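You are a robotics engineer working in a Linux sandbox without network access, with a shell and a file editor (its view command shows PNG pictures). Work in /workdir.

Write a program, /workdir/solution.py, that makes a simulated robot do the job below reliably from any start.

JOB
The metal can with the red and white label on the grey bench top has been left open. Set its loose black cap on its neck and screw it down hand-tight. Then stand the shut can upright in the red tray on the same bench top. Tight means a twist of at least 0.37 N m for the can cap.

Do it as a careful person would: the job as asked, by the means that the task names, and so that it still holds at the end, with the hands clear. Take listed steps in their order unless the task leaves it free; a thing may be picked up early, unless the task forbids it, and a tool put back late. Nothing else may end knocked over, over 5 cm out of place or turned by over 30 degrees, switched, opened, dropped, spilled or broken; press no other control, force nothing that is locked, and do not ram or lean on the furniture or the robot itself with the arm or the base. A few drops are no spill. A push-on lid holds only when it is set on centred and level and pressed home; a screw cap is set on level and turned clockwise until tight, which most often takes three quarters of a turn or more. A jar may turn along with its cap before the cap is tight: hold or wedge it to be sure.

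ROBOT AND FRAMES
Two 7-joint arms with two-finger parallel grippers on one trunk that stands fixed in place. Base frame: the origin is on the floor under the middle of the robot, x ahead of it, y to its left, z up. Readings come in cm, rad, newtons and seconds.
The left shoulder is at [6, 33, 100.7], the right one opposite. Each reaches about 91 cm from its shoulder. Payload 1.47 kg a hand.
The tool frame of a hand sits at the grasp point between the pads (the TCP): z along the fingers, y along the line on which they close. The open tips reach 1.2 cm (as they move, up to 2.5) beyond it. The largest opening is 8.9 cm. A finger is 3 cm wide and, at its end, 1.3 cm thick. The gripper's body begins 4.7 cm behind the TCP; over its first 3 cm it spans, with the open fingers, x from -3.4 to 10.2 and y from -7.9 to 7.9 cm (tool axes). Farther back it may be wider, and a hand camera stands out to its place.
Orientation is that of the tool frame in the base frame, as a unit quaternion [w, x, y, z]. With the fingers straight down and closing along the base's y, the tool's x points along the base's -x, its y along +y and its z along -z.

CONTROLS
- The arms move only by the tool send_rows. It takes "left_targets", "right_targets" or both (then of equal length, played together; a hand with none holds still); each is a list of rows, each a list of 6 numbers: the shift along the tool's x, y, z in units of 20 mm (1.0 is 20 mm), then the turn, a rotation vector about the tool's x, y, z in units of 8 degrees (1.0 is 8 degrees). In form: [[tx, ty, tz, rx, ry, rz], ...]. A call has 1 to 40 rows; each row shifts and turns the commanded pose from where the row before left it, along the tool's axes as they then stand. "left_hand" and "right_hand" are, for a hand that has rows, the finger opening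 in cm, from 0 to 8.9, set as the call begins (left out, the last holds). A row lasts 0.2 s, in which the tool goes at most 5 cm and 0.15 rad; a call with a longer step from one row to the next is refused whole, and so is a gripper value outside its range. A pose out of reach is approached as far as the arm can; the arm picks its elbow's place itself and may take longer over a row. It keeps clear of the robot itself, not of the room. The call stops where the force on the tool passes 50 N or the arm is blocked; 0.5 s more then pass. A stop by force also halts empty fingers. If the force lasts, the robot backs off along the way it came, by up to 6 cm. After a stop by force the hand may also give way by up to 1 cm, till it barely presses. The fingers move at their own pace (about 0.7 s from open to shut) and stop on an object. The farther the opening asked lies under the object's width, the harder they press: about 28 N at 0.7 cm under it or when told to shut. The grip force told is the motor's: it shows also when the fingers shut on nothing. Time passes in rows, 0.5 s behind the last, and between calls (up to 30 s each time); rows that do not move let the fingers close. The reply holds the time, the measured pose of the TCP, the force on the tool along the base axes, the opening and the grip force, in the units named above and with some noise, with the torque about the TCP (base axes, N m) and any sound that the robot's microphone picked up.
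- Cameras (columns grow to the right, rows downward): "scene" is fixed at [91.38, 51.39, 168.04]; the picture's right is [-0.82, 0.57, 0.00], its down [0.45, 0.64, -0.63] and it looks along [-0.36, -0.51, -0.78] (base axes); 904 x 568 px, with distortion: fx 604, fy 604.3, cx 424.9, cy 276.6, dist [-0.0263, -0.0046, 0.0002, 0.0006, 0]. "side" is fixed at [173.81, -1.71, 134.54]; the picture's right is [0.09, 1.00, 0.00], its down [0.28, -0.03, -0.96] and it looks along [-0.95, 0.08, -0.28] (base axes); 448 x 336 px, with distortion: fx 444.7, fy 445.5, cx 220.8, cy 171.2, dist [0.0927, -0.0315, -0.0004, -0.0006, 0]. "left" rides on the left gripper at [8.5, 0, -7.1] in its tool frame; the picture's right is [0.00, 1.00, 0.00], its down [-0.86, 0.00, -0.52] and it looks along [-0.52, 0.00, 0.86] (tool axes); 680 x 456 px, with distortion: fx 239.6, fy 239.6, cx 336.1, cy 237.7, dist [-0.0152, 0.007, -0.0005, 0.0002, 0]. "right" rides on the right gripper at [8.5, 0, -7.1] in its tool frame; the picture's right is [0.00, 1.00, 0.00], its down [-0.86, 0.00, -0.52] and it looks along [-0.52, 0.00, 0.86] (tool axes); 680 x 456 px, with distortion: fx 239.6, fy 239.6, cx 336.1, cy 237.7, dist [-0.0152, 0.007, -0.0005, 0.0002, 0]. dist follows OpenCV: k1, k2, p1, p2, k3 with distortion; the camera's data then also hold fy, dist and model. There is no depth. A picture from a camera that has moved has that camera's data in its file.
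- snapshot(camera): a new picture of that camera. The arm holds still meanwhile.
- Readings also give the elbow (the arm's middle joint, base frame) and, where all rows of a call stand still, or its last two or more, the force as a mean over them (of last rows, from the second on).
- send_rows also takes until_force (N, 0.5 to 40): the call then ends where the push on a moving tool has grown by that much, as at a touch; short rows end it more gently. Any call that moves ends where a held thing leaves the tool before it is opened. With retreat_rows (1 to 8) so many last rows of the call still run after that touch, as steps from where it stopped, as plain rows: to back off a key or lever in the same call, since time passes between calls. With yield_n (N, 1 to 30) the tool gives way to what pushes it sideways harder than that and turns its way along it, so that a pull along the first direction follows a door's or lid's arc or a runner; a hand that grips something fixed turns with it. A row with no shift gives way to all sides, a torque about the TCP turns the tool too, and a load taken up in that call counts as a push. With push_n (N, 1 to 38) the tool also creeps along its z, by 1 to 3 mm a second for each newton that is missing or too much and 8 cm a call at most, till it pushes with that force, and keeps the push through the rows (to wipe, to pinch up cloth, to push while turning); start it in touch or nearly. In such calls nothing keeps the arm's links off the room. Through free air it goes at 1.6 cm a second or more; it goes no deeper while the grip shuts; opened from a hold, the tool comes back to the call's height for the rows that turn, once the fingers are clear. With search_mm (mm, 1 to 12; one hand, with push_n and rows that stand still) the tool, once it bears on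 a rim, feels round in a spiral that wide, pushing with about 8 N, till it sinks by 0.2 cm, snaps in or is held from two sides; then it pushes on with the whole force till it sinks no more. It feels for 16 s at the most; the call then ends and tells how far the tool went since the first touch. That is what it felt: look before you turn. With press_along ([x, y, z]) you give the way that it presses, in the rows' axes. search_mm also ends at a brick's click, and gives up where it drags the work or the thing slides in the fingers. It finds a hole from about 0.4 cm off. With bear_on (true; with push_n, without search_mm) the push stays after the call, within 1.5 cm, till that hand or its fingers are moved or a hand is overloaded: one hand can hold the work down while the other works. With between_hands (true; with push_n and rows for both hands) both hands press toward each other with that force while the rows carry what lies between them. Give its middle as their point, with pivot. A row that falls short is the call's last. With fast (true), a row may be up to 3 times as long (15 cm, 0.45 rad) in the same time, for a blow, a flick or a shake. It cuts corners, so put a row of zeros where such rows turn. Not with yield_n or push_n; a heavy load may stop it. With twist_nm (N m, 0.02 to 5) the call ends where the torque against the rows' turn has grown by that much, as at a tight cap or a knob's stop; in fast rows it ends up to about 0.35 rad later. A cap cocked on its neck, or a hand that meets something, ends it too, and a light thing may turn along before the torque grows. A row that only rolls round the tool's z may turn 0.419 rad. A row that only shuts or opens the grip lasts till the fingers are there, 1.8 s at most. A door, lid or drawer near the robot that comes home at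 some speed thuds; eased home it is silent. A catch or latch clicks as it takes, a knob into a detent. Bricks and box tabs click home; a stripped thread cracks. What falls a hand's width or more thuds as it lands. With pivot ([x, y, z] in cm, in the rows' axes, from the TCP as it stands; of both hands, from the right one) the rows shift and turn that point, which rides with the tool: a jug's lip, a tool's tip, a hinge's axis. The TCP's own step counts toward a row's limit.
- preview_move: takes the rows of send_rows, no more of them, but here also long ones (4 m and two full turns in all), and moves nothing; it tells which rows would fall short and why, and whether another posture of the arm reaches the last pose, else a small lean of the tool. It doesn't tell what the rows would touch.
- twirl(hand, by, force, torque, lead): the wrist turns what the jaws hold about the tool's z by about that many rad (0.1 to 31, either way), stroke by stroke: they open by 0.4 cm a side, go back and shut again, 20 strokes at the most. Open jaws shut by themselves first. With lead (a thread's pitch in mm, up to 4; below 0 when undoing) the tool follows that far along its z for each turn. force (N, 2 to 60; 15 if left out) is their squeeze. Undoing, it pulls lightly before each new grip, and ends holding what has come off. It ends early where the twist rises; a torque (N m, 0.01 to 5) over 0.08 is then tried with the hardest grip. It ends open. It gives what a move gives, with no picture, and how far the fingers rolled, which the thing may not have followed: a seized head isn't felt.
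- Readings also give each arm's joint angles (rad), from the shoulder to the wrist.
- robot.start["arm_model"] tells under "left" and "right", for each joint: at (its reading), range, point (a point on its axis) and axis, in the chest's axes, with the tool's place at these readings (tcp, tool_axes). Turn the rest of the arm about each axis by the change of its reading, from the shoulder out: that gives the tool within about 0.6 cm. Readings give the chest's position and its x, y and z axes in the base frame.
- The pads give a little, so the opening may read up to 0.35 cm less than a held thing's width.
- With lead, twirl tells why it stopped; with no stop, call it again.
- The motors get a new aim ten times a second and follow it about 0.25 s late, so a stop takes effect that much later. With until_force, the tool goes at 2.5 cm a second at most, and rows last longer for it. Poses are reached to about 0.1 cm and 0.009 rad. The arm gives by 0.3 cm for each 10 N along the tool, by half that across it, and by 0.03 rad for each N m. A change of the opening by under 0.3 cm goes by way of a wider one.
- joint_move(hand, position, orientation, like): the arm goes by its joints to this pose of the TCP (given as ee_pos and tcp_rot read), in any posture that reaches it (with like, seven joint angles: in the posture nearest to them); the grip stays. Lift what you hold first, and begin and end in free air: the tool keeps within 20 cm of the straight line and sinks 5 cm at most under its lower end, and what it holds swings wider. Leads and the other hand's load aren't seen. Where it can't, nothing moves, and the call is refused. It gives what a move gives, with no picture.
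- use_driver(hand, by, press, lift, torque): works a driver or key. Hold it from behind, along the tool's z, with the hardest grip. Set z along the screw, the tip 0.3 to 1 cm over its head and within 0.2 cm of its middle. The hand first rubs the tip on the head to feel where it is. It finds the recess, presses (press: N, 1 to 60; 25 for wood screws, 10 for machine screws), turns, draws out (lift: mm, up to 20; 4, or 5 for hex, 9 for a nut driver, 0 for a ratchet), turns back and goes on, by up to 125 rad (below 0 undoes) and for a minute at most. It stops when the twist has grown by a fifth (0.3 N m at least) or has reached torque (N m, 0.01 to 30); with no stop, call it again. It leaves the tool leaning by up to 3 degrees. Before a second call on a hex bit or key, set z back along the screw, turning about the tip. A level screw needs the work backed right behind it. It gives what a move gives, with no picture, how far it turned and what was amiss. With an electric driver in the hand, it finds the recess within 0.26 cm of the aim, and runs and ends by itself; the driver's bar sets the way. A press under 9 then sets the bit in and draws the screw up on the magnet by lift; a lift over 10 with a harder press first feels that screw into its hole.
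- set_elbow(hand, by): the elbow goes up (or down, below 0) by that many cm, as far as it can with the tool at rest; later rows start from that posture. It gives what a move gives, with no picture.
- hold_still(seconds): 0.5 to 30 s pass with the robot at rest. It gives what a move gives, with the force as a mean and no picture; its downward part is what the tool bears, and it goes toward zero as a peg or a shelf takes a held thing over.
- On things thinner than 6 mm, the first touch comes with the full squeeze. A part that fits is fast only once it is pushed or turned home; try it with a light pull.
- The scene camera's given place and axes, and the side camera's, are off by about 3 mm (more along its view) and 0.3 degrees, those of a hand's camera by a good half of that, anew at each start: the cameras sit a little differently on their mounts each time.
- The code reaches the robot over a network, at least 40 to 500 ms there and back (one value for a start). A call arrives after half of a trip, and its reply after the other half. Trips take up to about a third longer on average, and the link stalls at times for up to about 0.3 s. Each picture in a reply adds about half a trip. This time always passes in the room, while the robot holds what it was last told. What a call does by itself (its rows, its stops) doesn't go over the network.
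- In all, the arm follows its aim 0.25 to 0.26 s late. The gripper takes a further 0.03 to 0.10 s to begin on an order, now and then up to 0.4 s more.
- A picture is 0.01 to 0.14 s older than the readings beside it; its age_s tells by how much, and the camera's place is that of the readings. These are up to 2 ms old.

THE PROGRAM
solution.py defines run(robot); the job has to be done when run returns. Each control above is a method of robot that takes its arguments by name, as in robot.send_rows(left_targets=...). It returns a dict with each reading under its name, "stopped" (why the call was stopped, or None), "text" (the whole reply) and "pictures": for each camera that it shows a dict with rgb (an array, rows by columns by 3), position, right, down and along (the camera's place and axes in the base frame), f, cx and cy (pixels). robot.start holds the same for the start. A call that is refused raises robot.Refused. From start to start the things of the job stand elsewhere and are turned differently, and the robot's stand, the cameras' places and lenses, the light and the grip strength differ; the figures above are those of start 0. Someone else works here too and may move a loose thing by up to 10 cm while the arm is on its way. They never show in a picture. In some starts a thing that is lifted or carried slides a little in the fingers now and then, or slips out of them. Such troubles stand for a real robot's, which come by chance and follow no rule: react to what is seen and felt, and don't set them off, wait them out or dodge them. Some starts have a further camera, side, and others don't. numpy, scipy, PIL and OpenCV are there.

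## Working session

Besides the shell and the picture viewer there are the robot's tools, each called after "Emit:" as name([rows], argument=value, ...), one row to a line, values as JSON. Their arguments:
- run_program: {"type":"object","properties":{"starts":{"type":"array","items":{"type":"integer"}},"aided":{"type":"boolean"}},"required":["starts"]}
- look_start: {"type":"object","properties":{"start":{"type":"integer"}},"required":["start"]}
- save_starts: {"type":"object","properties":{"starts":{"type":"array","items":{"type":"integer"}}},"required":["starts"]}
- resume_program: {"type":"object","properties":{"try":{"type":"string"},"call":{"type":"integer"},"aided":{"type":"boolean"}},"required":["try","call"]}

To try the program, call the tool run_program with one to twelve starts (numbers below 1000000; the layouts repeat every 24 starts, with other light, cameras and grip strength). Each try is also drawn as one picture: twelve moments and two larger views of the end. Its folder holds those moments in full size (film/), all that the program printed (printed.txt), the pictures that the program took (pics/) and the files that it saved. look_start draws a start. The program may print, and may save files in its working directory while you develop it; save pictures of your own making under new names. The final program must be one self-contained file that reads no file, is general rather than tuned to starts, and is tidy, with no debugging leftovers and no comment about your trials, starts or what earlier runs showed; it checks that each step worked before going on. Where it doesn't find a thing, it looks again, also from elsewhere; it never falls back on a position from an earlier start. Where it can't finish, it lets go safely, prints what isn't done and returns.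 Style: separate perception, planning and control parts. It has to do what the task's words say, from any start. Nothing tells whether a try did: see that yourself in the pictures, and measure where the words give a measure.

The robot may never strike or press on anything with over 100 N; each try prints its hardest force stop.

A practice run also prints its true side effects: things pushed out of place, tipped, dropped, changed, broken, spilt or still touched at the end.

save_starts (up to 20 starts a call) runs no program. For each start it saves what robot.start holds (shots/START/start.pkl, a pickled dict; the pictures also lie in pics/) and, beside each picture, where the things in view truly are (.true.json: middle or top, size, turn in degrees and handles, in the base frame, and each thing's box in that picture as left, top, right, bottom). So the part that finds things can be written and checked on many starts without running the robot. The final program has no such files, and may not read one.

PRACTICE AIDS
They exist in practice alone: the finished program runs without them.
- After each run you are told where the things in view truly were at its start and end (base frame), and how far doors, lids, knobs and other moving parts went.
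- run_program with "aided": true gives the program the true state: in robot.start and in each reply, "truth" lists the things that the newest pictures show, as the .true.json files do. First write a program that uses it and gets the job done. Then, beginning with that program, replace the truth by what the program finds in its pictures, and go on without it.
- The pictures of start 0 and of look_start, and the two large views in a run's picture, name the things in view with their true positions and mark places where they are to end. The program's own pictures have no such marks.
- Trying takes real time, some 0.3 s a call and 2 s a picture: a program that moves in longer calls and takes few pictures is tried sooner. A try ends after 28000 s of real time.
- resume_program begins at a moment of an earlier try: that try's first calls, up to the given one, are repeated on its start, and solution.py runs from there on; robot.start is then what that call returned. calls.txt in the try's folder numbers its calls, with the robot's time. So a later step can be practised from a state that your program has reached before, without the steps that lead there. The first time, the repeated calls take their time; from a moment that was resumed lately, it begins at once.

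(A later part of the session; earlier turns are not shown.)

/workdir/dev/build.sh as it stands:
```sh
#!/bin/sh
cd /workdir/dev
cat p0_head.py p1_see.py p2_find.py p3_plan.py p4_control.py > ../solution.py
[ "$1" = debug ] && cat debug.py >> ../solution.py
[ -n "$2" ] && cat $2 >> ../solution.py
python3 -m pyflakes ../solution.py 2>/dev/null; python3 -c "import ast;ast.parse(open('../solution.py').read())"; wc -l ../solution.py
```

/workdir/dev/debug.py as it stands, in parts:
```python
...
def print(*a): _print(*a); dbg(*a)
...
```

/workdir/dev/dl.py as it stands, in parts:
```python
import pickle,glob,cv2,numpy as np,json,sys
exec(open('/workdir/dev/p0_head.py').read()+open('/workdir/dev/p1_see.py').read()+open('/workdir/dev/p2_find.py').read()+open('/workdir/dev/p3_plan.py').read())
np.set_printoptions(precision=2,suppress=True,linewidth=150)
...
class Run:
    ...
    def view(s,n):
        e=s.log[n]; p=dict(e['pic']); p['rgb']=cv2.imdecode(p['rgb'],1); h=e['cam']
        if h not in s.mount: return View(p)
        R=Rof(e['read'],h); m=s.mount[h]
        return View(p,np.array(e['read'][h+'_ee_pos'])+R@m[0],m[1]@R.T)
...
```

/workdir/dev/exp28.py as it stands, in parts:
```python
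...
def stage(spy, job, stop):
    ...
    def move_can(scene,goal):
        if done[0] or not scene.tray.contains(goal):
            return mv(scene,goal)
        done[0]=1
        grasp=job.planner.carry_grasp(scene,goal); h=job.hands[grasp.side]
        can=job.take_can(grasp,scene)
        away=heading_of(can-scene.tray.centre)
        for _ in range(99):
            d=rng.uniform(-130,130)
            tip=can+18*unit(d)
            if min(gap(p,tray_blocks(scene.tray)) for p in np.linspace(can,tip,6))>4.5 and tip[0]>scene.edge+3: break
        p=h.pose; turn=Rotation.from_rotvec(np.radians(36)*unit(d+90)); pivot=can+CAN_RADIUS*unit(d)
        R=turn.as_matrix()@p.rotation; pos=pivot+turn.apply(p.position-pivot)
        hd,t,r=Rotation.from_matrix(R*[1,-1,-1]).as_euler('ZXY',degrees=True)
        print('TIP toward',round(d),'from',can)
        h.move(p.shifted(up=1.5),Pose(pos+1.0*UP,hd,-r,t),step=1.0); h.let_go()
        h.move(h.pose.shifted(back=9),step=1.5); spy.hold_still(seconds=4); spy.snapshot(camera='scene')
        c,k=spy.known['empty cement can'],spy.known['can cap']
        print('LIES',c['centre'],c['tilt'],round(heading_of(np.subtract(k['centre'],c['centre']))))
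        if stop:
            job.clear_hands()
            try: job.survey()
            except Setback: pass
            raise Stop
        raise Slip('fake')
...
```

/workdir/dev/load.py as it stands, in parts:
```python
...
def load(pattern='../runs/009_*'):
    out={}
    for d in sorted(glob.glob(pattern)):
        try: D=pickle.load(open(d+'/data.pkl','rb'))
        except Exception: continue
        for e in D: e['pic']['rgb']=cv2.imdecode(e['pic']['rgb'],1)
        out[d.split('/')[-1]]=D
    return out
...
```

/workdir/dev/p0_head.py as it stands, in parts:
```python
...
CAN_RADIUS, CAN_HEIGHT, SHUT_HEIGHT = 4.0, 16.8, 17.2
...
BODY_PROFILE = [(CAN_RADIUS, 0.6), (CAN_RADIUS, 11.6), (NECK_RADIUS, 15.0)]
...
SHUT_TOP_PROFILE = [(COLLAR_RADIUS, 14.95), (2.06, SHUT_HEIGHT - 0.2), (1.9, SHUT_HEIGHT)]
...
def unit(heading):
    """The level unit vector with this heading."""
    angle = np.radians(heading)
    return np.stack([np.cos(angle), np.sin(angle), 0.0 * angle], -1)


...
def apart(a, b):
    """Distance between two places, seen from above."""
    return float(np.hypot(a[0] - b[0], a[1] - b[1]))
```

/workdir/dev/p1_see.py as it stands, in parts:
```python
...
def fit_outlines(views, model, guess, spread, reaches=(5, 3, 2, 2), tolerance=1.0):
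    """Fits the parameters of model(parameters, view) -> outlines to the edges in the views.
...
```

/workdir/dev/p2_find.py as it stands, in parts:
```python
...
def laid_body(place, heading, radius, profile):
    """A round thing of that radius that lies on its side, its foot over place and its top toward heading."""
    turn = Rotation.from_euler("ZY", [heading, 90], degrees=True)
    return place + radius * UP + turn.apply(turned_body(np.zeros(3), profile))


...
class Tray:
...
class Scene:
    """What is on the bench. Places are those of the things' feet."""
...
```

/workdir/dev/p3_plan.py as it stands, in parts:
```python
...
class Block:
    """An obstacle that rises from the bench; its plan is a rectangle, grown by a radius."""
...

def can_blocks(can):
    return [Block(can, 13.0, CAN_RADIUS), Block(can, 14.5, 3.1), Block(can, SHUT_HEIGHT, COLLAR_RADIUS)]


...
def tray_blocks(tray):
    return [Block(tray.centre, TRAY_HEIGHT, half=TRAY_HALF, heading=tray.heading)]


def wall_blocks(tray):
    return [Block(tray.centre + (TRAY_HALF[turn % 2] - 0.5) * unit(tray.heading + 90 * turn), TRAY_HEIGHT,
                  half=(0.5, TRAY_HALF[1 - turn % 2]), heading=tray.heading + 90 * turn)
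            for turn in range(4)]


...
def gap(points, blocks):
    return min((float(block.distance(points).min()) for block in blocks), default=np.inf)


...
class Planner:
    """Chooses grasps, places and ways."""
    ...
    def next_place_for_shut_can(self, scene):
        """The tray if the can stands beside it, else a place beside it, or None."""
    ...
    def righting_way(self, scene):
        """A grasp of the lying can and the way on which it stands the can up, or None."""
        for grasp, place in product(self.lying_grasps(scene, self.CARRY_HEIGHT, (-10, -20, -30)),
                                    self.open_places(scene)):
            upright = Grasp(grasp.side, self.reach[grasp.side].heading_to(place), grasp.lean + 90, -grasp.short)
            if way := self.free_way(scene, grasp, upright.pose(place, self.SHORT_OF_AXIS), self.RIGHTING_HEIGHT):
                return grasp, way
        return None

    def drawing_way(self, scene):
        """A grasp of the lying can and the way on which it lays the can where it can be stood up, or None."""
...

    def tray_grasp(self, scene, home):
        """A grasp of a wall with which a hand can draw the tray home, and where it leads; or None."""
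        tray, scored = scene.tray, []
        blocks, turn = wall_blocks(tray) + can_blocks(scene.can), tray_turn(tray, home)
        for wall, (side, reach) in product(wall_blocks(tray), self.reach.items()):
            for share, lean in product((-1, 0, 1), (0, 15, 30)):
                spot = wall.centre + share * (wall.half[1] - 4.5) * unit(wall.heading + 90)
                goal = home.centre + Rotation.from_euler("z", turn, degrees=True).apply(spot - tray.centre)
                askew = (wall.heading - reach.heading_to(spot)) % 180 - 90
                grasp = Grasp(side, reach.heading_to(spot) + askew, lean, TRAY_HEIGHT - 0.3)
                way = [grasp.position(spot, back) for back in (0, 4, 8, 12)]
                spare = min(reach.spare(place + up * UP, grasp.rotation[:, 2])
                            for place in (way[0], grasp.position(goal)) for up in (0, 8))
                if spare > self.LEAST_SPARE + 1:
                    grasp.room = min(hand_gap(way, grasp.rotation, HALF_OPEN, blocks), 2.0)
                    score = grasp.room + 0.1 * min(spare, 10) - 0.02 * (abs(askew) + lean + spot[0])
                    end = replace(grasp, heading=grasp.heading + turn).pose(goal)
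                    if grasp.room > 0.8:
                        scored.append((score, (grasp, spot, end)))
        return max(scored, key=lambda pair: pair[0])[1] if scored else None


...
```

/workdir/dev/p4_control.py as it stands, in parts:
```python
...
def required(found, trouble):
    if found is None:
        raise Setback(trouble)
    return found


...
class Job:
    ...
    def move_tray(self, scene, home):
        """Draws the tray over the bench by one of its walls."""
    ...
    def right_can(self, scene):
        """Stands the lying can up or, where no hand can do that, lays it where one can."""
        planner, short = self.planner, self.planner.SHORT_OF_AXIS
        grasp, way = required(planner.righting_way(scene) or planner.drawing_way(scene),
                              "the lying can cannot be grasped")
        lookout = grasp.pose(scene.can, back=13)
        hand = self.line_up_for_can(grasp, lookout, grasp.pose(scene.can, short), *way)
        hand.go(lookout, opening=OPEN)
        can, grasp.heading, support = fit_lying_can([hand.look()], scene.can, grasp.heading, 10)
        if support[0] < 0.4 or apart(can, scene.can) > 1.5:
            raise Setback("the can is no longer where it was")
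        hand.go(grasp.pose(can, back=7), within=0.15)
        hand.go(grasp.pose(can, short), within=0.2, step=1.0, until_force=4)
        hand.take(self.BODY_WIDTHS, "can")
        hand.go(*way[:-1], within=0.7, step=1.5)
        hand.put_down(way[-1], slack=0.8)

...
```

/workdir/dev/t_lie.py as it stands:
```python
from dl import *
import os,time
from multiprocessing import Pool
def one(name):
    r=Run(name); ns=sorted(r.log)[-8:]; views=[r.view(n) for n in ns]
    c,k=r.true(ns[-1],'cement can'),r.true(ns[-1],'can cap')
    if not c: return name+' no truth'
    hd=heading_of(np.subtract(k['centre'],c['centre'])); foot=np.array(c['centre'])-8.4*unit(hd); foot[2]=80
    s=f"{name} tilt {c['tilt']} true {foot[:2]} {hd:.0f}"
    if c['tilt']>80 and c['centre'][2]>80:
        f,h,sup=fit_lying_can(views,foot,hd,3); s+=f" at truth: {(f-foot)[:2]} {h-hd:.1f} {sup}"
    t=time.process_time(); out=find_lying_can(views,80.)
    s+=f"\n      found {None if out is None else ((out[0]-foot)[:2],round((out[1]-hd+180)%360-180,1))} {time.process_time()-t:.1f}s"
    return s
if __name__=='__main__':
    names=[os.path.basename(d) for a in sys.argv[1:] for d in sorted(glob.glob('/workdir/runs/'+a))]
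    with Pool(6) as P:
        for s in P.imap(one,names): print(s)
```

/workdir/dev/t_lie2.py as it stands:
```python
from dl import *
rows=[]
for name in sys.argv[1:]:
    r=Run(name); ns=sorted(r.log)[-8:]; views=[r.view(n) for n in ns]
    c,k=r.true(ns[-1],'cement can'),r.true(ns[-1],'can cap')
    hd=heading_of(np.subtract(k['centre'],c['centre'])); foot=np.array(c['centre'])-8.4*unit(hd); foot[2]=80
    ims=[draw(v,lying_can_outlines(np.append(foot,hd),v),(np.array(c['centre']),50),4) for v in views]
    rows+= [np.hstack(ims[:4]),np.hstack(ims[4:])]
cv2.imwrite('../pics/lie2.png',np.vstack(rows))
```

```bash
cd /workdir/dev; python3 - <<'E'
def sub(path, old, new, n=1):
    s=open(path).read(); assert s.count(old)==n,(path,old,s.count(old)); open(path,'w').write(s.replace(old,new))
sub('p3_plan.py','''def can_blocks(can):
    return [''','''def can_blocks(can, axis=None):
    if axis is not None:
        return [Block(can + SHUT_HEIGHT / 2 * unit(axis), 2 * CAN_RADIUS, 0.0, (SHUT_HEIGHT / 2, CAN_RADIUS), axis)]
    return [''')
sub('p3_plan.py','wall_blocks(tray) + can_blocks(scene.can), tray_turn','wall_blocks(tray) + can_blocks(scene.can, scene.can_axis), tray_turn')
sub('p3_plan.py','(-10, -20, -30)','(-20, -30)')
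sub('p3_plan.py','''    def tray_grasp(self, scene, home):
''','''    def lying_can_way(self, scene):
        return self.righting_way(scene) or self.drawing_way(scene)

    def tray_aside(self, scene):
        """The tray, shifted a little so that a hand gets at the can that lies against it; or None."""
        trays = [replace(scene.tray, centre=scene.tray.centre + 4 * unit(heading)) for heading in (90, -90, 45, -45)]
        return next((tray for tray in trays if self.lying_can_way(replace(scene, tray=tray))), None)

    def tray_grasp(self, scene, home):
''')
sub('p4_control.py','''        grasp, way = required(planner.righting_way(scene) or planner.drawing_way(scene),
                              "the lying can cannot be grasped")
''','''        plan = planner.lying_can_way(scene)
        if plan is None:
            self.tray_home = self.tray_home or scene.tray
            self.move_tray(scene, required(planner.tray_aside(scene), "the lying can cannot be grasped"))
            return
        grasp, way = plan
''')
E
cat > t_right2.py <<'E'
from dl import *
import os,time,collections
from multiprocessing import Pool
starts=[pickle.load(open(f,'rb'))['start'] for f in sorted(glob.glob('/workdir/runs/059*/data.pkl'))]
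trays={440:(73.3,27.8,116,59.5),441:(73.5,30.3,-21,60),443:(70.4,23,70,60.25),446:(67,30.9,-78,55.25),449:(72.4,19.6,-90,55),455:(70.9,8.2,-2,59.75),450:(70.8,30.5,23,59.75)}
def one(i):
    rng=np.random.default_rng(i); x,y,h,edge=list(trays.values())[i%7]
    tray=Tray(np.array([x,y,80.]),h); pl=Planner(starts[i%len(starts)])
    p=pl.next_place_for_shut_can(Scene(80.,edge,tray,np.array([edge+7,-14.,80])))
    for _ in range(999):
        hd=rng.uniform(-180,180); foot=p+rng.uniform(0,5)*unit(hd)+rng.normal(0,4)*unit(hd+90)
        body=laid_body(foot,hd,4,BODY_PROFILE+SHUT_TOP_PROFILE); mid=foot+7*unit(hd)
        axis=np.linspace(foot,foot+12*unit(hd),7)
        if gap(body,tray_blocks(tray))>-0.3 and gap(axis,tray_blocks(tray))>3.7 and mid[0]>edge+1 and body[:,0].max()<edge+35: break
    sc=Scene(80.,edge,tray,foot,can_axis=hd); t=time.process_time()
    kind='right' if pl.righting_way(sc) else 'draw' if pl.drawing_way(sc) else None
    if kind is None:
        a=pl.tray_aside(sc); kind='aside' if a and pl.tray_grasp(sc,a) else 'aside-nograsp' if a else 'none'
    return kind,time.process_time()-t,foot[:2],hd,gap(body,tray_blocks(tray)),edge
if __name__=='__main__':
    with Pool(2) as P: R=P.map(one,range(210))
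    print(collections.Counter(r[0] for r in R),'max t',max(r[1] for r in R))
    for r in R:
        if r[0] in('none','aside-nograsp'): print(r[0],f'{r[1]:.1f}s',r[2],round(r[3]),round(r[4],1),r[5])
E
python3 t_right2.py
```

```text
Counter({'right': 133, 'draw': 65, 'aside': 10, 'none': 2}) max t 0.701104308000005
none 0.1s [77.97 12.28] 27 -0.0 59.5
none 0.1s [85.53  5.46] -97 11.8 59.5
```

```bash
cd /workdir/dev; sed -e 's/d=rng.uniform(-130,130)/d=rng.uniform(-180,180) if rng.random()<0.5 else 180+rng.uniform(-50,50)/' -e 's/>4.5 and tip\[0\]>scene.edge+3/>4.2 and tip[0]>scene.edge-2/' exp28.py > exp29.py; grep -n "rng.uniform\|tip\[0\]" exp29.py; ./build.sh debug exp29.py
```

```text
13:            d=rng.uniform(-180,180) if rng.random()<0.5 else 180+rng.uniform(-50,50)
15:            if min(gap(p,tray_blocks(scene.tray)) for p in np.linspace(can,tip,6))>4.2 and tip[0]>scene.edge-2: break
1713 ../solution.py
```

Emit:
run_program(starts=[476,477,478,479,480,481,482,483,484,485,486,487], aided=true)

```text
start 476: the program ran to its end; ended at 1105 s after 418 calls; force stops 0; side effects: stock tipped; picture: runs/061_start476/film.png
truly, at the start (base frame, cm): empty cement can middle [80.6, 3.9, 88.4], turned -59.0 degrees; red parts tray middle [67.6, 31.8, 84.2], turned -152.0 degrees
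truly, at the end (base frame, cm): empty cement can middle [76.4, -18.2, 84.0], turned 144.0 degrees; red parts tray middle [68.1, 40.6, 84.2], turned -152.0 degrees
truly, parts that move: left out button slides from 0 (shut) to 4 (open) mm: -0 at the start, -0 to -0 on the way, -0 at the end; enabling button slides from 0 (shut) to 4 (open) mm: -0 at the start, -0 to -0 on the way, -0 at the end; mode switch turns from 0 (shut) to 60 (open) degrees: 0 at the start, 0 to 0 on the way, 0 at the end
The cap is tightened to 0.64 N m.
TIP toward 35 from [70.35 15.9  80.02]
LIES [82.5, 20.5, 84.0] 90 31
Setback: fake
Setback: the can is no longer where it was
Setback: the can is no longer where it was
Setback: what the left hand held has slipped
Setback: what the left hand held has slipped
Setback: the can is no longer where it was
Setback: the can is no longer where it was
Setback: the can is no longer where it was
Not done: the shut can lies on its side on the bench, not in the tray.

start 477: the program ran to its end; ended at 580 s after 270 calls; force stops 0; side effects: none; picture: runs/061_start477/film.png
truly, at the start (base frame, cm): empty cement can middle [83.6, -5.4, 88.4], turned 32.0 degrees; red parts tray middle [70.7, 18.8, 84.2], turned 69.0 degrees
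truly, at the end (base frame, cm): empty cement can middle [70.7, 19.0, 88.8], turned 23.0 degrees; red parts tray middle [70.7, 18.8, 84.2], turned 69.0 degrees; can cap middle [70.7, 19.0, 96.8], turned -2.0 degrees
truly, parts that move: left out button slides from 0 (shut) to 4 (open) mm: -0 at the start, -0 to -0 on the way, -0 at the end
The cap is tightened to 0.62 N m.
TIP toward -64 from [67.3  -1.13 80.01]
LIES [78.0, -6.7, 84.0] 90 -46
Setback: fake
Done: the can is shut tight and stands in the tray.

start 478: the program ran to its end; ended at 393 s after 208 calls; force stops 0; side effects: none; picture: runs/061_start478/film.png
truly, at the start (base frame, cm): empty cement can middle [78.1, -7.9, 88.4], turned -88.0 degrees; red parts tray middle [80.8, 11.0, 84.2], turned -102.0 degrees
truly, at the end (base frame, cm): empty cement can middle [80.6, 11.1, 88.8], turned -92.0 degrees; red parts tray middle [80.8, 11.0, 84.2], turned -102.0 degrees; can cap middle [80.6, 11.1, 96.8], turned 6.0 degrees
truly, parts that move: left out button slides from 0 (shut) to 4 (open) mm: -0 at the start, -0 to -0 on the way, -0 at the end; right out button slides from 0 (shut) to 4 (open) mm: -0 at the start, -0 to -0 on the way, -0 at the end; left in button slides from 0 (shut) to 4 (open) mm: -0 at the start, -0 to -0 on the way, -0 at the end; right in button slides from 0 (shut) to 4 (open) mm: -0 at the start, -0 to -0 on the way, -0 at the end; reset button slides from 0 (shut) to 4 (open) mm: -0 at the start, -0 to -0 on the way, -0 at the end
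The cap is tightened to 0.63 N m.
TIP toward 165 from [81.01 -8.85 80.01]
LIES [80.6, -9.3, 88.4] 0 0
Setback: fake
Done: the can is shut tight and stands in the tray.

start 479: the program ran to its end; ended at 286 s after 140 calls; force stops 0; side effects: none; picture: runs/061_start479/film.png
truly, at the start (base frame, cm): empty cement can middle [79.0, -12.1, 88.4], turned -49.0 degrees; red parts tray middle [70.9, 8.2, 84.2], turned -2.0 degrees
truly, at the end (base frame, cm): empty cement can middle [70.8, 8.1, 88.8], turned -38.0 degrees; red parts tray middle [70.9, 8.2, 84.2], turned -2.0 degrees; can cap middle [70.8, 8.1, 96.8], turned 15.0 degrees
truly, parts that move: left out button slides from 0 (shut) to 4 (open) mm: -0 at the start, -0 to -0 on the way, -0 at the end
The cap is tightened to 0.65 N m.
TIP toward -64 from [ 68.1  -10.76  79.99]
LIES [68.0, -11.7, 88.4] 0 0
Setback: fake
Done: the can is shut tight and stands in the tray.

start 480: the program ran to its end; ended at 532 s after 205 calls; force stops 0; side effects: stock tipped; picture: runs/061_start480/film.png
truly, at the start (base frame, cm): empty cement can middle [78.3, -5.5, 88.4], turned -178.0 degrees; red parts tray middle [73.1, 27.4, 84.2], turned 119.0 degrees
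truly, at the end (base frame, cm): empty cement can middle [57.1, 11.2, 4.0], turned -93.0 degrees; red parts tray middle [73.1, 27.4, 84.2], turned 119.0 degrees
truly, parts that move: left out button slides from 0 (shut) to 4 (open) mm: -0 at the start, -0 to -0 on the way, -0 at the end
The cap is tightened to 0.63 N m.
TIP toward 190 from [79.94  8.84 80.  ]
LIES [66.0, 9.5, 88.7] 38 -174
Setback: fake
Setback: could not find the can, its cap or the tray
Setback: could not find the can, its cap or the tray
Setback: could not find the can, its cap or the tray
Not done: the can is shut tight, but it does not stand in the tray.

start 481: the program ran to its end; ended at 463 s after 170 calls; force stops 0; side effects: stock tipped; stock was dropped, not set down; picture: runs/061_start481/film.png
truly, at the start (base frame, cm): empty cement can middle [58.4, -11.5, 88.4], turned -2.0 degrees; red parts tray middle [65.3, 37.9, 84.2], turned -22.0 degrees; can cap middle [67.0, -25.0, 80.8], turned -90.0 degrees
truly, at the end (base frame, cm): empty cement can middle [52.3, 10.7, 4.0], turned 84.0 degrees; red parts tray middle [65.3, 37.9, 84.2], turned -22.0 degrees
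truly, parts that move: left out button slides from 0 (shut) to 4 (open) mm: -0 at the start, -0 to -0 on the way, -0 at the end; enabling button slides from 0 (shut) to 4 (open) mm: -0 at the start, -0 to -0 on the way, -0 at the end; mode switch turns from 0 (shut) to 60 (open) degrees: 0 at the start, 0 to 0 on the way, 0 at the end
The cap is tightened to 0.61 N m.
TIP toward 213 from [68.63 20.28 79.99]
LIES [54.7, 13.9, 88.8] 34 -151
Setback: fake
Setback: could not find the can, its cap or the tray
Setback: could not find the can, its cap or the tray
Setback: could not find the can, its cap or the tray
Not done: the can is shut tight, but it does not stand in the tray.

start 482: the program ran to its end; ended at 591 s after 265 calls; force stops 0; side effects: none; picture: runs/061_start482/film.png
truly, at the start (base frame, cm): empty cement can middle [75.6, -1.4, 88.4], turned -69.0 degrees; red parts tray middle [71.0, 28.3, 84.2], turned -109.0 degrees
truly, at the end (base frame, cm): empty cement can middle [71.0, 28.4, 88.8], turned -38.0 degrees; red parts tray middle [71.0, 28.3, 84.2], turned -109.0 degrees; can cap middle [71.0, 28.4, 96.8], turned 38.0 degrees
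truly, parts that move: left out button slides from 0 (shut) to 4 (open) mm: -0 at the start, -0 to -0 on the way, -0 at the end; enabling button slides from 0 (shut) to 4 (open) mm: -0 at the start, -0 to -0 on the way, -0 at the end; mode switch turns from 0 (shut) to 60 (open) degrees: 0 at the start, 0 to 0 on the way, 0 at the end
The cap is tightened to 0.64 N m.
TIP toward -35 from [67.48  8.49 80.  ]
LIES [76.9, 2.5, 84.0] 90 -34
Setback: fake
Done: the can is shut tight and stands in the tray.

start 483: the program ran to its end; ended at 504 s after 228 calls; force stops 0; side effects: none; picture: runs/061_start483/film.png
truly, at the start (base frame, cm): empty cement can middle [77.1, 9.1, 88.4], turned -177.0 degrees; red parts tray middle [67.7, 29.2, 84.2], turned -89.0 degrees; can cap middle [67.0, -15.0, 80.8], turned -90.0 degrees
truly, at the end (base frame, cm): empty cement can middle [67.4, 29.1, 88.8], turned -38.0 degrees; red parts tray middle [67.7, 29.2, 84.2], turned -89.0 degrees; can cap middle [67.4, 29.1, 96.8], turned 148.0 degrees
truly, parts that move: left out button slides from 0 (shut) to 4 (open) mm: -0 at the start, -0 to -0 on the way, -0 at the end; enabling button slides from 0 (shut) to 4 (open) mm: -0 at the start, -0 to -0 on the way, -0 at the end
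The cap is tightened to 0.62 N m.
TIP toward 192 from [71.08  9.42 79.99]
LIES [61.0, 7.8, 84.0] 90 -171
Setback: fake
Done: the can is shut tight and stands in the tray.

start 484: the program ran to its end; ended at 559 s after 225 calls; force stops 0; side effects: none; picture: runs/061_start484/film.png
truly, at the start (base frame, cm): empty cement can middle [88.1, -1.5, 88.4], turned -7.0 degrees; red parts tray middle [70.9, 22.6, 84.2], turned -43.0 degrees
truly, at the end (base frame, cm): empty cement can middle [70.7, 22.7, 88.8], turned 23.0 degrees; red parts tray middle [70.9, 22.6, 84.2], turned -43.0 degrees; can cap middle [70.7, 22.7, 96.8], turned 36.0 degrees
truly, parts that move: left out button slides from 0 (shut) to 4 (open) mm: -0 at the start, -0 to -0 on the way, -0 at the end
The cap is tightened to 0.71 N m.
TIP toward -98 from [67.57  4.7  80.  ]
LIES [65.1, -7.0, 84.0] 90 -109
Setback: fake
Done: the can is shut tight and stands in the tray.

start 485: the program ran to its end; ended at 342 s after 177 calls; force stops 0; side effects: none; picture: runs/061_start485/film.png
truly, at the start (base frame, cm): empty cement can middle [71.9, 2.2, 88.4], turned 33.0 degrees; red parts tray middle [72.0, 37.5, 84.2], turned 77.0 degrees; can cap middle [67.0, -20.0, 80.8], turned -90.0 degrees
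truly, at the end (base frame, cm): empty cement can middle [71.6, 37.9, 88.8], turned 32.0 degrees; red parts tray middle [72.0, 37.5, 84.2], turned 77.0 degrees; can cap middle [71.6, 37.9, 96.8], turned 7.0 degrees
truly, parts that move: left out button slides from 0 (shut) to 4 (open) mm: -0 at the start, -0 to -0 on the way, -0 at the end; enabling button slides from 0 (shut) to 4 (open) mm: -0 at the start, -0 to -0 on the way, -0 at the end; mode switch turns from 0 (shut) to 60 (open) degrees: 0 at the start, 0 to 0 on the way, 0 at the end
The cap is tightened to 0.61 N m.
TIP toward 168 from [71.64 17.76 80.  ]
LIES [71.4, 17.7, 88.4] 0 0
Setback: fake
Done: the can is shut tight and stands in the tray.

start 486: the program ran to its end; ended at 521 s after 197 calls; force stops 0; side effects: stock tipped; stock was dropped, not set down; picture: runs/061_start486/film.png
truly, at the start (base frame, cm): empty cement can middle [81.4, -7.7, 88.4], turned 77.0 degrees; red parts tray middle [66.1, 33.0, 84.2], turned 35.0 degrees
truly, at the end (base frame, cm): empty cement can middle [82.9, 23.8, 84.0], turned 141.0 degrees; red parts tray middle [66.1, 33.0, 84.2], turned 35.0 degrees
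truly, parts that move: left out button slides from 0 (shut) to 4 (open) mm: -0 at the start, -0 to -0 on the way, -0 at the end; enabling button slides from 0 (shut) to 4 (open) mm: -0 at the start, -0 to -0 on the way, -0 at the end; mode switch turns from 0 (shut) to 60 (open) degrees: 0 at the start, 0 to 0 on the way, 0 at the end
The cap is tightened to 0.64 N m.
TIP toward 39 from [71.49 18.12 79.99]
LIES [82.9, 23.8, 84.0] 90 51
Setback: fake
Setback: could not find the can, its cap or the tray
Setback: could not find the can, its cap or the tray
Setback: could not find the can, its cap or the tray
Not done: the can is shut tight, but it does not stand in the tray.

start 487: the program ran to its end; ended at 888 s after 416 calls; force stops 0; side effects: none; picture: runs/061_start487/film.png
truly, at the start (base frame, cm): empty cement can middle [73.7, -5.6, 88.4], turned -4.0 degrees; red parts tray middle [71.4, 38.2, 84.2], turned -15.0 degrees
truly, at the end (base frame, cm): empty cement can middle [71.6, 38.3, 88.8], turned -114.0 degrees; red parts tray middle [71.4, 38.2, 84.2], turned -15.0 degrees; can cap middle [71.6, 38.3, 96.8], turned 122.0 degrees
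truly, parts that move: left out button slides from 0 (shut) to 4 (open) mm: -0 at the start, -0 to -0 on the way, -0 at the end; enabling button slides from 0 (shut) to 4 (open) mm: -0 at the start, -0 to -0 on the way, -0 at the end; mode switch turns from 0 (shut) to 60 (open) degrees: 0 at the start, 0 to 0 on the way, 0 at the end
Setback: what the right hand held has slipped
The cap is tightened to 0.61 N m.
TIP toward -10 from [74.63 21.24 80.  ]
LIES [62.0, -16.7, 83.9] 88 -9
Setback: fake
Done: the can is shut tight and stands in the tray.
```

```bash
cd /workdir; sed -n '/^LIES/,$p' runs/061_start476/log.txt | awk '/^== right_can/{p=1} /^== clear_hands/{p=0} p||/find_lying|Setback|ment can/' | grep -v "can cap\|preview every" | sed 's/F=\[[^]]*\] Tz=[^ ]* //; s/ q=.*ez=[0-9]*//; s/stopped in row.*/STOP/' | cut -c1-130 | head -110
```

```text
Setback: fake
      find_lying_can -> (array([75.36, 16.12, 80.02]), np.float64(31.616061667903672)) (17.6s)
== right_can
  #147 [347] r send_ 3  p=[ 50.02 -47.89 117.91] w=8.9  
  #148 [351] l send_ 10  p=[ 73.33  21.28 110.  ] w=8.88  
  #149 [353] l send_ 5 {'left_hand': 8.9} p=[75.26 21.37 96.05] w=8.88  
  #150 snap left
Setback: the can is no longer where it was
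      find_lying_can -> (array([75.38, 16.07, 80.02]), np.float64(31.570273907506948)) (15.6s)
== right_can
  #174 [431] r send_ 3  p=[ 49.94 -48.05 118.18] w=8.9  
  #175 [434] l send_ 10  p=[ 73.3   21.31 109.85] w=8.88  
  #176 [436] l send_ 5 {'left_hand': 8.9} p=[75.25 20.93 96.24] w=8.88  
  #177 snap left
Setback: the can is no longer where it was
      find_lying_can -> (array([75.44, 16.1 , 80.02]), np.float64(31.720407614356777)) (16.1s)
== right_can
  #201 [514] r send_ 3  p=[ 49.96 -47.68 118.12] w=8.9  
  #202 [517] l send_ 10  p=[ 73.52  21.18 109.77] w=8.88  
  #203 [520] l send_ 5 {'left_hand': 8.9} p=[75.14 21.52 96.51] w=8.88  
  #204 [520] l send_ 1 {'left_hand': 8.9} p=[75.26 21.19 96.16] w=8.88  
  #205 snap left
  #206 [522] l send_ 2  p=[76.27 19.29 90.78] w=8.88  
  #207 [523] l send_ 1  p=[76.31 19.61 90.55] w=8.88  
  #208 [524] l send_ 1  p=[76.15 19.42 90.51] w=8.88  
  #209 [527] l send_ 7 {'until_force': 4} p=[77.38 17.58 84.58] w=8.88  
  #210 [529] l send_ 4 {'left_hand': 0.0} p=[77.38 17.58 84.59] w=7.61  
  #211 [532] l send_ 12  p=[62.65 13.14 86.05] w=7.61  
        TRUE ment can [67.7, 16.1, 85.4] 90 -58.0
  #212 [533] l send_ 5 {'until_force': 3} p=[62.69 13.01 84.57] w=7.61 STOP
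        TRUE ment can [67.8, 15.9, 84.0] 90 -58.0
  #213 [535] l send_ 3 {'left_hand': 8.9} p=[62.68 13.01 84.57] w=8.87  
        TRUE ment can [67.5, 16.4, 83.9] 90 -58.0
      find_lying_can -> (array([60.51, 11.74, 80.02]), np.float64(33.790766545318924)) (17.0s)
== right_can
  #237 [613] r send_ 3  p=[ 49.92 -48.12 118.15] w=8.9  
  #238 [617] l send_ 13  p=[ 66.41  23.86 110.04] w=8.87  
  #239 [620] l send_ 6 {'left_hand': 8.9} p=[70.32 23.49 95.43] w=8.87  
  #240 snap left
  #241 [621] l send_ 2  p=[69.99 20.99 90.25] w=8.87  
  #242 [625] l send_ 7 {'until_force': 4} p=[69.3  17.95 84.5 ] w=8.87  
  #243 [626] l send_ 4 {'left_hand': 0.0} p=[69.29 17.94 84.57] w=7.92  
  #244 [629] l send_ 23  p=[68.87 17.33 93.7 ] w=0.0 STOP
        TRUE ment can [82.4, -4.5, 84.0] 90 -37.0
Setback: what the left hand held has slipped
      find_lying_can -> (array([ 77.26, -11.  ,  80.02]), np.float64(51.71451518247523)) (17.6s)
== right_can
  #269 [716] l send_ 17  p=[ 50.12  48.02 117.69] w=8.89  
  #270 [719] r send_ 12  p=[ 75.27 -14.26 110.01] w=8.9  
  #271 [721] r send_ 5 {'right_hand': 8.9} p=[ 74.69 -13.99  95.2 ] w=8.9  
  #272 snap right
  #273 [722] r send_ 2  p=[ 76.71 -11.89  89.93] w=8.9  
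  #274 [723] r send_ 1  p=[ 76.84 -11.82  90.12] w=8.9  
  #275 [726] r send_ 7 {'until_force': 4} p=[78.58 -9.3  84.48] w=8.9  
  #276 [728] r send_ 4 {'right_hand': 0.0} p=[78.58 -9.32 84.53] w=7.72  
  #277 [731] r send_ 12  p=[ 64.11 -15.85  86.02] w=7.72  
        TRUE ment can [68.6, -10.9, 83.9] 90 -43.0
  #278 [732] r send_ 5 {'until_force': 3} p=[ 64.09 -15.89  86.02] w=7.72 STOP
  #279 [734] r send_ 3 {'right_hand': 8.9} p=[ 64.09 -15.89  86.02] w=8.87  
      find_lying_can -> (array([ 62.98, -17.05,  80.02]), np.float64(48.43512192328241)) (16.1s)
== right_can
  #303 [813] r send_ 3  p=[ 50.01 -48.05 117.99] w=8.87  
  #304 [816] l send_ 14  p=[ 68.59   1.98 113.74] w=8.89  
      preview left hand would fall short: row 1, 2 (row 1: the arm is stretched; short by 3.1 cm and 0.157 rad; another posture of
  #305 [819] l joint 0  p=[ 66.1   -1.33 110.03] w=8.89  
  #306 [821] l send_ 6 {'left_hand': 8.9} p=[69.56 -3.36 95.5 ] w=8.89  
  #307 snap left
  #308 [823] l send_ 2  p=[69.83 -5.88 90.26] w=8.89  
  #309 [826] l send_ 7 {'until_force': 4} p=[69.95 -8.93 84.66] w=8.89  
  #310 [828] l send_ 4 {'left_hand': 0.0} p=[69.95 -8.92 84.63] w=7.9  
  #311 [830] l send_ 25  p=[69.35 -8.85 93.63] w=0.0 STOP
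        TRUE ment can [74.3, -16.6, 84.0] 90 144.0
Setback: what the left hand held has slipped
        TRUE ment can [76.4, -18.2, 84.0] 90 144.0
      find_lying_can -> (array([ 71.35, -24.82,  80.02]), np.float64(52.942891270101164)) (13.2s)
== right_can
  #336 [909] l send_ 17  p=[ 49.88  47.62 118.21] w=8.89  
  #337 [910] l send_ 1  p=[ 50.12  48.12 117.91] w=8.89  
  #338 [912] r send_ 10  p=[ 67.   -24.06 109.98] w=8.87  
  #339 [914] r send_ 5 {'right_hand': 8.9} p=[ 72.98 -22.61  96.9 ] w=8.87  
  #340 snap right
Setback: the can is no longer where it was
      find_lying_can -> (array([ 71.4 , -24.84,  80.02]), np.float64(53.09113578702649)) (19.0s)
== right_can
  #365 [994] l send_ 17  p=[ 50.24  47.92 117.8 ] w=8.89  
  #366 [997] r send_ 10  p=[ 67.06 -23.88 109.94] w=8.87  
  #367 [1000] r send_ 5 {'right_hand': 8.9} p=[ 72.74 -22.62  97.15] w=8.87  
  #368 snap right
Setback: the can is no longer where it was
      find_lying_can -> (array([ 71.45, -24.79,  80.02]), np.float64(53.12030307122975)) (19.0s)
== right_can
  #392 [1081] l send_ 17  p=[ 50.28  48.23 117.77] w=8.89  
  #393 [1082] l send_ 1  p=[ 49.92  47.93 118.03] w=8.89  
  #394 [1086] r send_ 10  p=[ 66.71 -23.79 109.98] w=8.87  
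  #395 [1088] r send_ 5 {'right_hand': 8.9} p=[ 73.07 -22.64  96.98] w=8.87  
  #396 snap right
Setback: the can is no longer where it was
```

```bash
cd /workdir; sed -n '/^LIES/,$p' runs/061_start487/log.txt | grep "find_lying\|^== right_can\|^== move\|Setback" | cut -c1-120;  cd dev; python3 t_lie2.py 061_start486 061_start476; python3 t_lie.py 061_start486
```

```text
Setback: fake
      find_lying_can -> (array([ 55.14, -11.63,  80.  ]), np.float64(323.4353068689014)) (16.2s)
== right_can
== move_can
== move_can
061_start486 tilt 90 true [77.56 17.31] 51 at truth: [-0.08  0.07] -0.4 [0.34 0.54 0.21 0.34 0.31 0.59 0.17 0.42]
      found None 24.4s
```

View /workdir/pics/lie2.png

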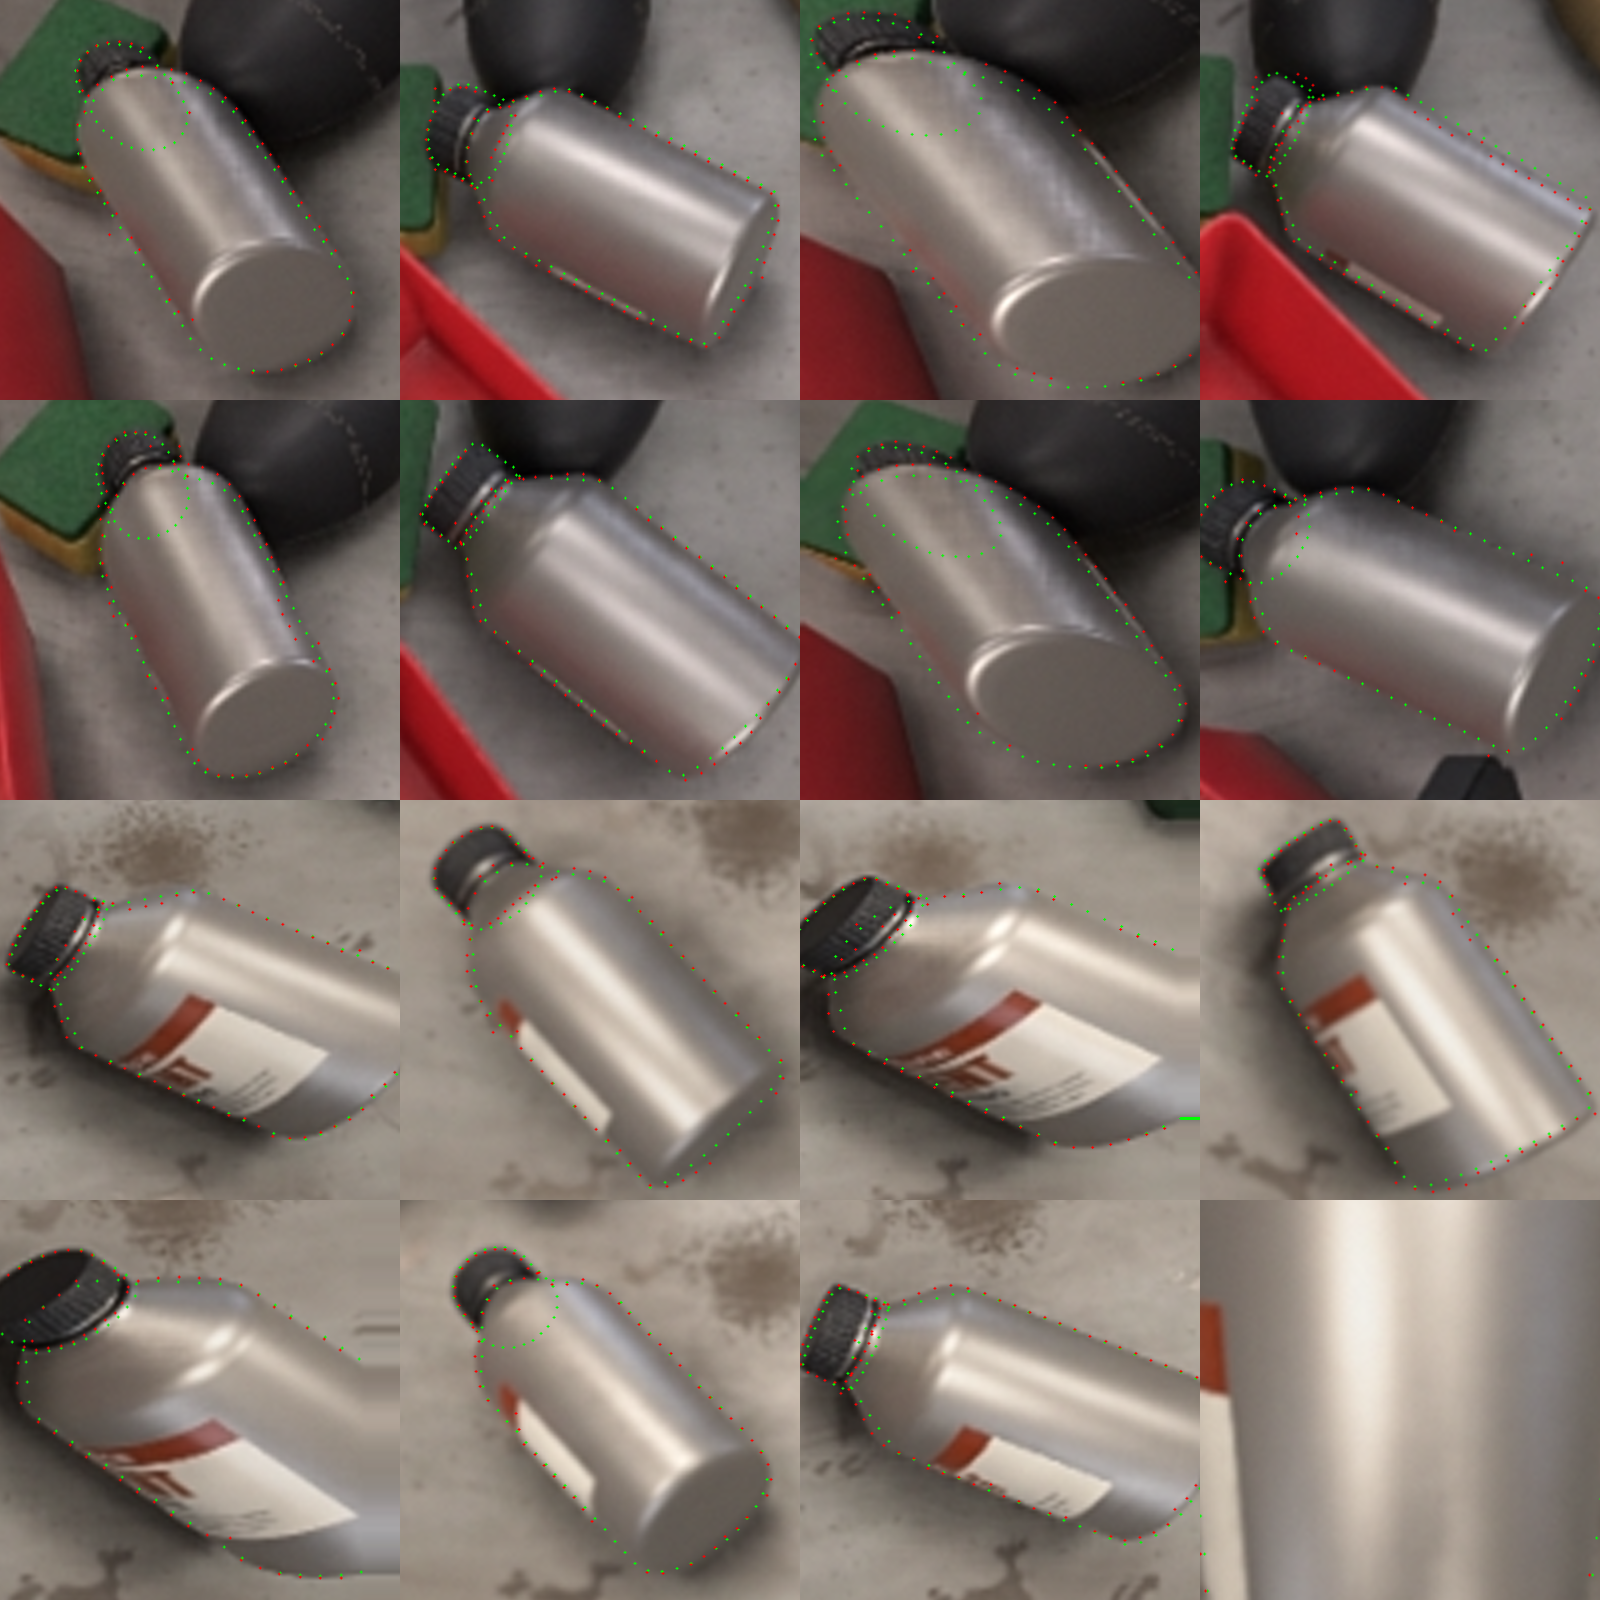

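```bash
cd /workdir; grep -n "TRUE rts tray" runs/061_start476/log.txt | head; cd dev; cat > t_lie4.py <<'E'
from dl import *
import os
def fit(views, foot, heading, reach,tol):
    values, support = fit_outlines(views, lying_can_outlines, [*foot, heading], [1, 1, 0.01, 8],(reach, reach / 2, 3, 2),tolerance=tol)
    return values[:3], values[3], support
rng=np.random.default_rng(0)
for d in sorted(glob.glob('/workdir/runs/06[01]*')):
    name=os.path.basename(d); L=open(d+'/log.txt').read().split('\n'); r=None
    for i,l in enumerate(L):
        if l.startswith('== right_can'):
            n=next((int(x.split()[0][1:]) for x in L[i:i+14] if ' snap ' in x),None)
            if n is None: continue
            r=r or Run(name); v=r.view(n)
            m=[x for x in L[:i] if 'find_lying_can' in x][-1]
            import re; nums=[float(x) for x in re.findall(r'-?\d+\.?\d*',m.replace('float64',''))]
            foot,hd=np.array(nums[:3]),nums[3]
            f,h,s=fit([v],foot,hd,10,2.0)
            wrong=[]
            for _ in range(12):
                g=foot+rng.uniform(2,8)*unit(rng.uniform(0,360)); f2,h2,s2=fit([v],g,hd,10,2.0)
                if apart(f2,g)<1.5 and apart(f2,f)>0.6: wrong.append(s2[0])
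            w=np.array(wrong)
            print(name,n,(f-foot)[:2],round(h-hd,1),s[0],'wrong max',w.max(0),w.mean(1).max().round(2))
E
python3 t_lie4.py
```

```text
2:        TRUE rts tray [67.6, 31.8, 84.2] 0 -152.0
201:        TRUE rts tray [68.1, 40.6, 84.2] 0 -152.0
060_start441 157 [ 0.08 -0.13] -0.2 [0.67 0.87] wrong max [0.27 0.4 ] 0.25
060_start441 191 [-0.22 -0.22] 0.2 [0.7  0.65] wrong max [0.27 0.37] 0.24
060_start443 160 [ 0.02 -0.16] -0.0 [0.33 0.68] wrong max [0.23 0.52] 0.26
060_start443 196 [-0.08 -0.02] -0.1 [0.6  0.67] wrong max [0.33 0.63] 0.48
060_start445 162 [ 0.05 -0.16] -0.0 [0.67 0.85] wrong max [0.13 0.4 ] 0.25
060_start445 197 [ 0.01 -0.16] -0.1 [0.63 0.67] wrong max [0.27 0.37] 0.31
060_start446 158 [-0.19 -0.  ] 0.2 [0.63 0.37] wrong max [0.3 0.4] 0.25
060_start449 154 [ 0.   -0.14] -0.1 [0.67 0.77] wrong max [0.27 0.6 ] 0.43
060_start450 150 [0.02 0.09] 0.1 [0.53 0.78] wrong max [0.17 0.28] 0.18
060_start450 183 [ 0.15 -0.25] 0.1 [0.7  0.75] wrong max [0.23 0.38] 0.28
060_start455 130 [ 0.13 -0.08] 0.4 [0.37 0.68] wrong max [0.13 0.32] 0.22
060_start455 166 [0.3 0.1] 0.2 [0.67 0.68] wrong max [0.13 0.2 ] 0.17
061_start476 150 [-0.02 -0.01] -0.1 [0.03 0.87] wrong max [0.27 0.43] 0.3
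061_start476 177 [-0.04  0.04] 0.0 [0.03 0.78] wrong max [0.27 0.27] 0.25
061_start476 205 [-0.09  0.04] -0.1 [0.13 0.85] wrong max [0.4  0.42] 0.31
061_start476 240 [0.21 0.44] -0.4 [0.6  0.77] wrong max [0.2  0.37] 0.26
061_start476 272 [ 0.12 -0.02] 0.7 [0.63 0.6 ] wrong max [0.23 0.32] 0.25
061_start476 307 [0.15 0.27] -0.3 [0.67 0.82] wrong max [0.17 0.55] 0.36
061_start476 340 [ 0.03 -0.08] 0.4 [0.07 0.7 ] wrong max [0.2 0.3] 0.15
061_start476 368 [-0.02  0.03] -0.0 [0.07 0.68] wrong max [0.03 0.38] 0.21
061_start476 396 [-0.07 -0.06] 0.2 [0.13 0.7 ] wrong max [0.17 0.22] 0.16
061_start477 158 [ 0.09 -0.02] -0.3 [0.1  0.85] wrong max [0.2  0.27] 0.15
061_start477 191 [ 0.33 -0.39] -0.1 [0.63 0.7 ] wrong max [0.23 0.33] 0.28
061_start482 154 [ 0.07 -0.07] -0.1 [0.43 0.75] wrong max [0.3  0.32] 0.26
061_start482 190 [ 0.17 -0.45] 0.0 [0.63 0.8 ] wrong max [0.23 0.5 ] 0.33
061_start483 152 [-0.02 -0.  ] -0.2 [0.7  0.78] wrong max [0.2  0.45] 0.29
061_start484 151 [0.03 0.25] -0.1 [0.67 0.63] wrong max [0.17 0.45] 0.26
061_start487 328 [ 0.07 -0.2 ] 0.8 [0.67 0.67] wrong max [0.23 0.6 ] 0.34
```

```bash
cd /workdir; sed -n '186,222p' runs/061_start476/log.txt | grep -v "find_thing" | sed 's/F=\[[^]]*\] Tz=[^ ]* //; s/ q=.*ez=[0-9]*//' | cut -c1-190
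```

```text
  #111 [244] l send_ 3  p=[61.84 18.23 95.87] w=8.88  
  #112 snap left
      refine_can_from_side -> [70.35 15.9  80.02] (0.0s)
      tray_has_moved -> False (0.0s)
  #113 [246] l send_ 1  p=[64.39 17.46 94.15] w=8.88  
  #114 [247] l send_ 1  p=[64.15 17.54 94.31] w=8.88  
  #115 [250] l send_ 8 {'until_force': 4} p=[69.79 16.02 90.21] w=8.88  
  #116 [252] l send_ 4 {'left_hand': 0.0} p=[69.77 16.03 90.22] w=7.77  
TIP toward 35 from [70.35 15.9  80.02]
  #117 [254] l send_ 9  p=[75.31 19.93 91.91] w=7.69  
        TRUE ment can [74.9, 19.0, 89.9] 34 -57.0
        TRUE can cap [78.4, 21.8, 96.5] 34 1.0
  #118 [256] l send_ 3 {'left_hand': 8.9} p=[75.32 19.86 91.94] w=8.88  
        TRUE ment can [82.5, 20.5, 84.0] 90 -58.0
        TRUE rts tray [68.1, 40.6, 84.2] 0 -152.0
        TRUE can cap [89.3, 24.6, 84.0] 90 -28.0
  #119 [259] l send_ 7  p=[71.55 23.91 98.85] w=8.88  
  #120 [264] r hold_ 0 {'seconds': 4} p=[ 50.13 -48.15 117.99] w=8.9  
  #121 snap scene
LIES [82.5, 20.5, 84.0] 90 31
Setback: fake
== clear_hands
  #122 [266] r joint 0  p=[ 50.05 -47.99 118.03] w=8.9  
  #123 [267] r set_e 0 {'by': np.float64(-13.780000000000001)} p=[ 50.07 -48.03 118.02] w=8.9  
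  #124 [269] l send_ 6  p=[ 68.11  27.57 105.13] w=8.88  
  #125 [270] l send_ 1  p=[ 68.12  27.55 105.12] w=8.88  
  #126 [273] l send_ 11 {'left_hand': 8.9} p=[ 49.78  48.23 117.97] w=8.88  
  #127 [274] l joint 0  p=[ 50.05  48.06 117.95] w=8.88  
  #128 [276] l set_e 0 {'by': np.float64(-14.330000000000013)} p=[ 50.07  47.92 117.96] w=8.88  
== survey
  #129 [278] r send_ 10  p=[ 54.03 -19.99 115.82] w=8.9  
  #130 [282] l send_ 9  p=[ 54.03  24.08 116.05] w=8.88  
  #131 snap right
  #132 snap left
      find_tray -> Tray(centre=array([68.06, 40.67, 80.05]), heading=np.float64(27.845772155110886)) (0.6s)
```

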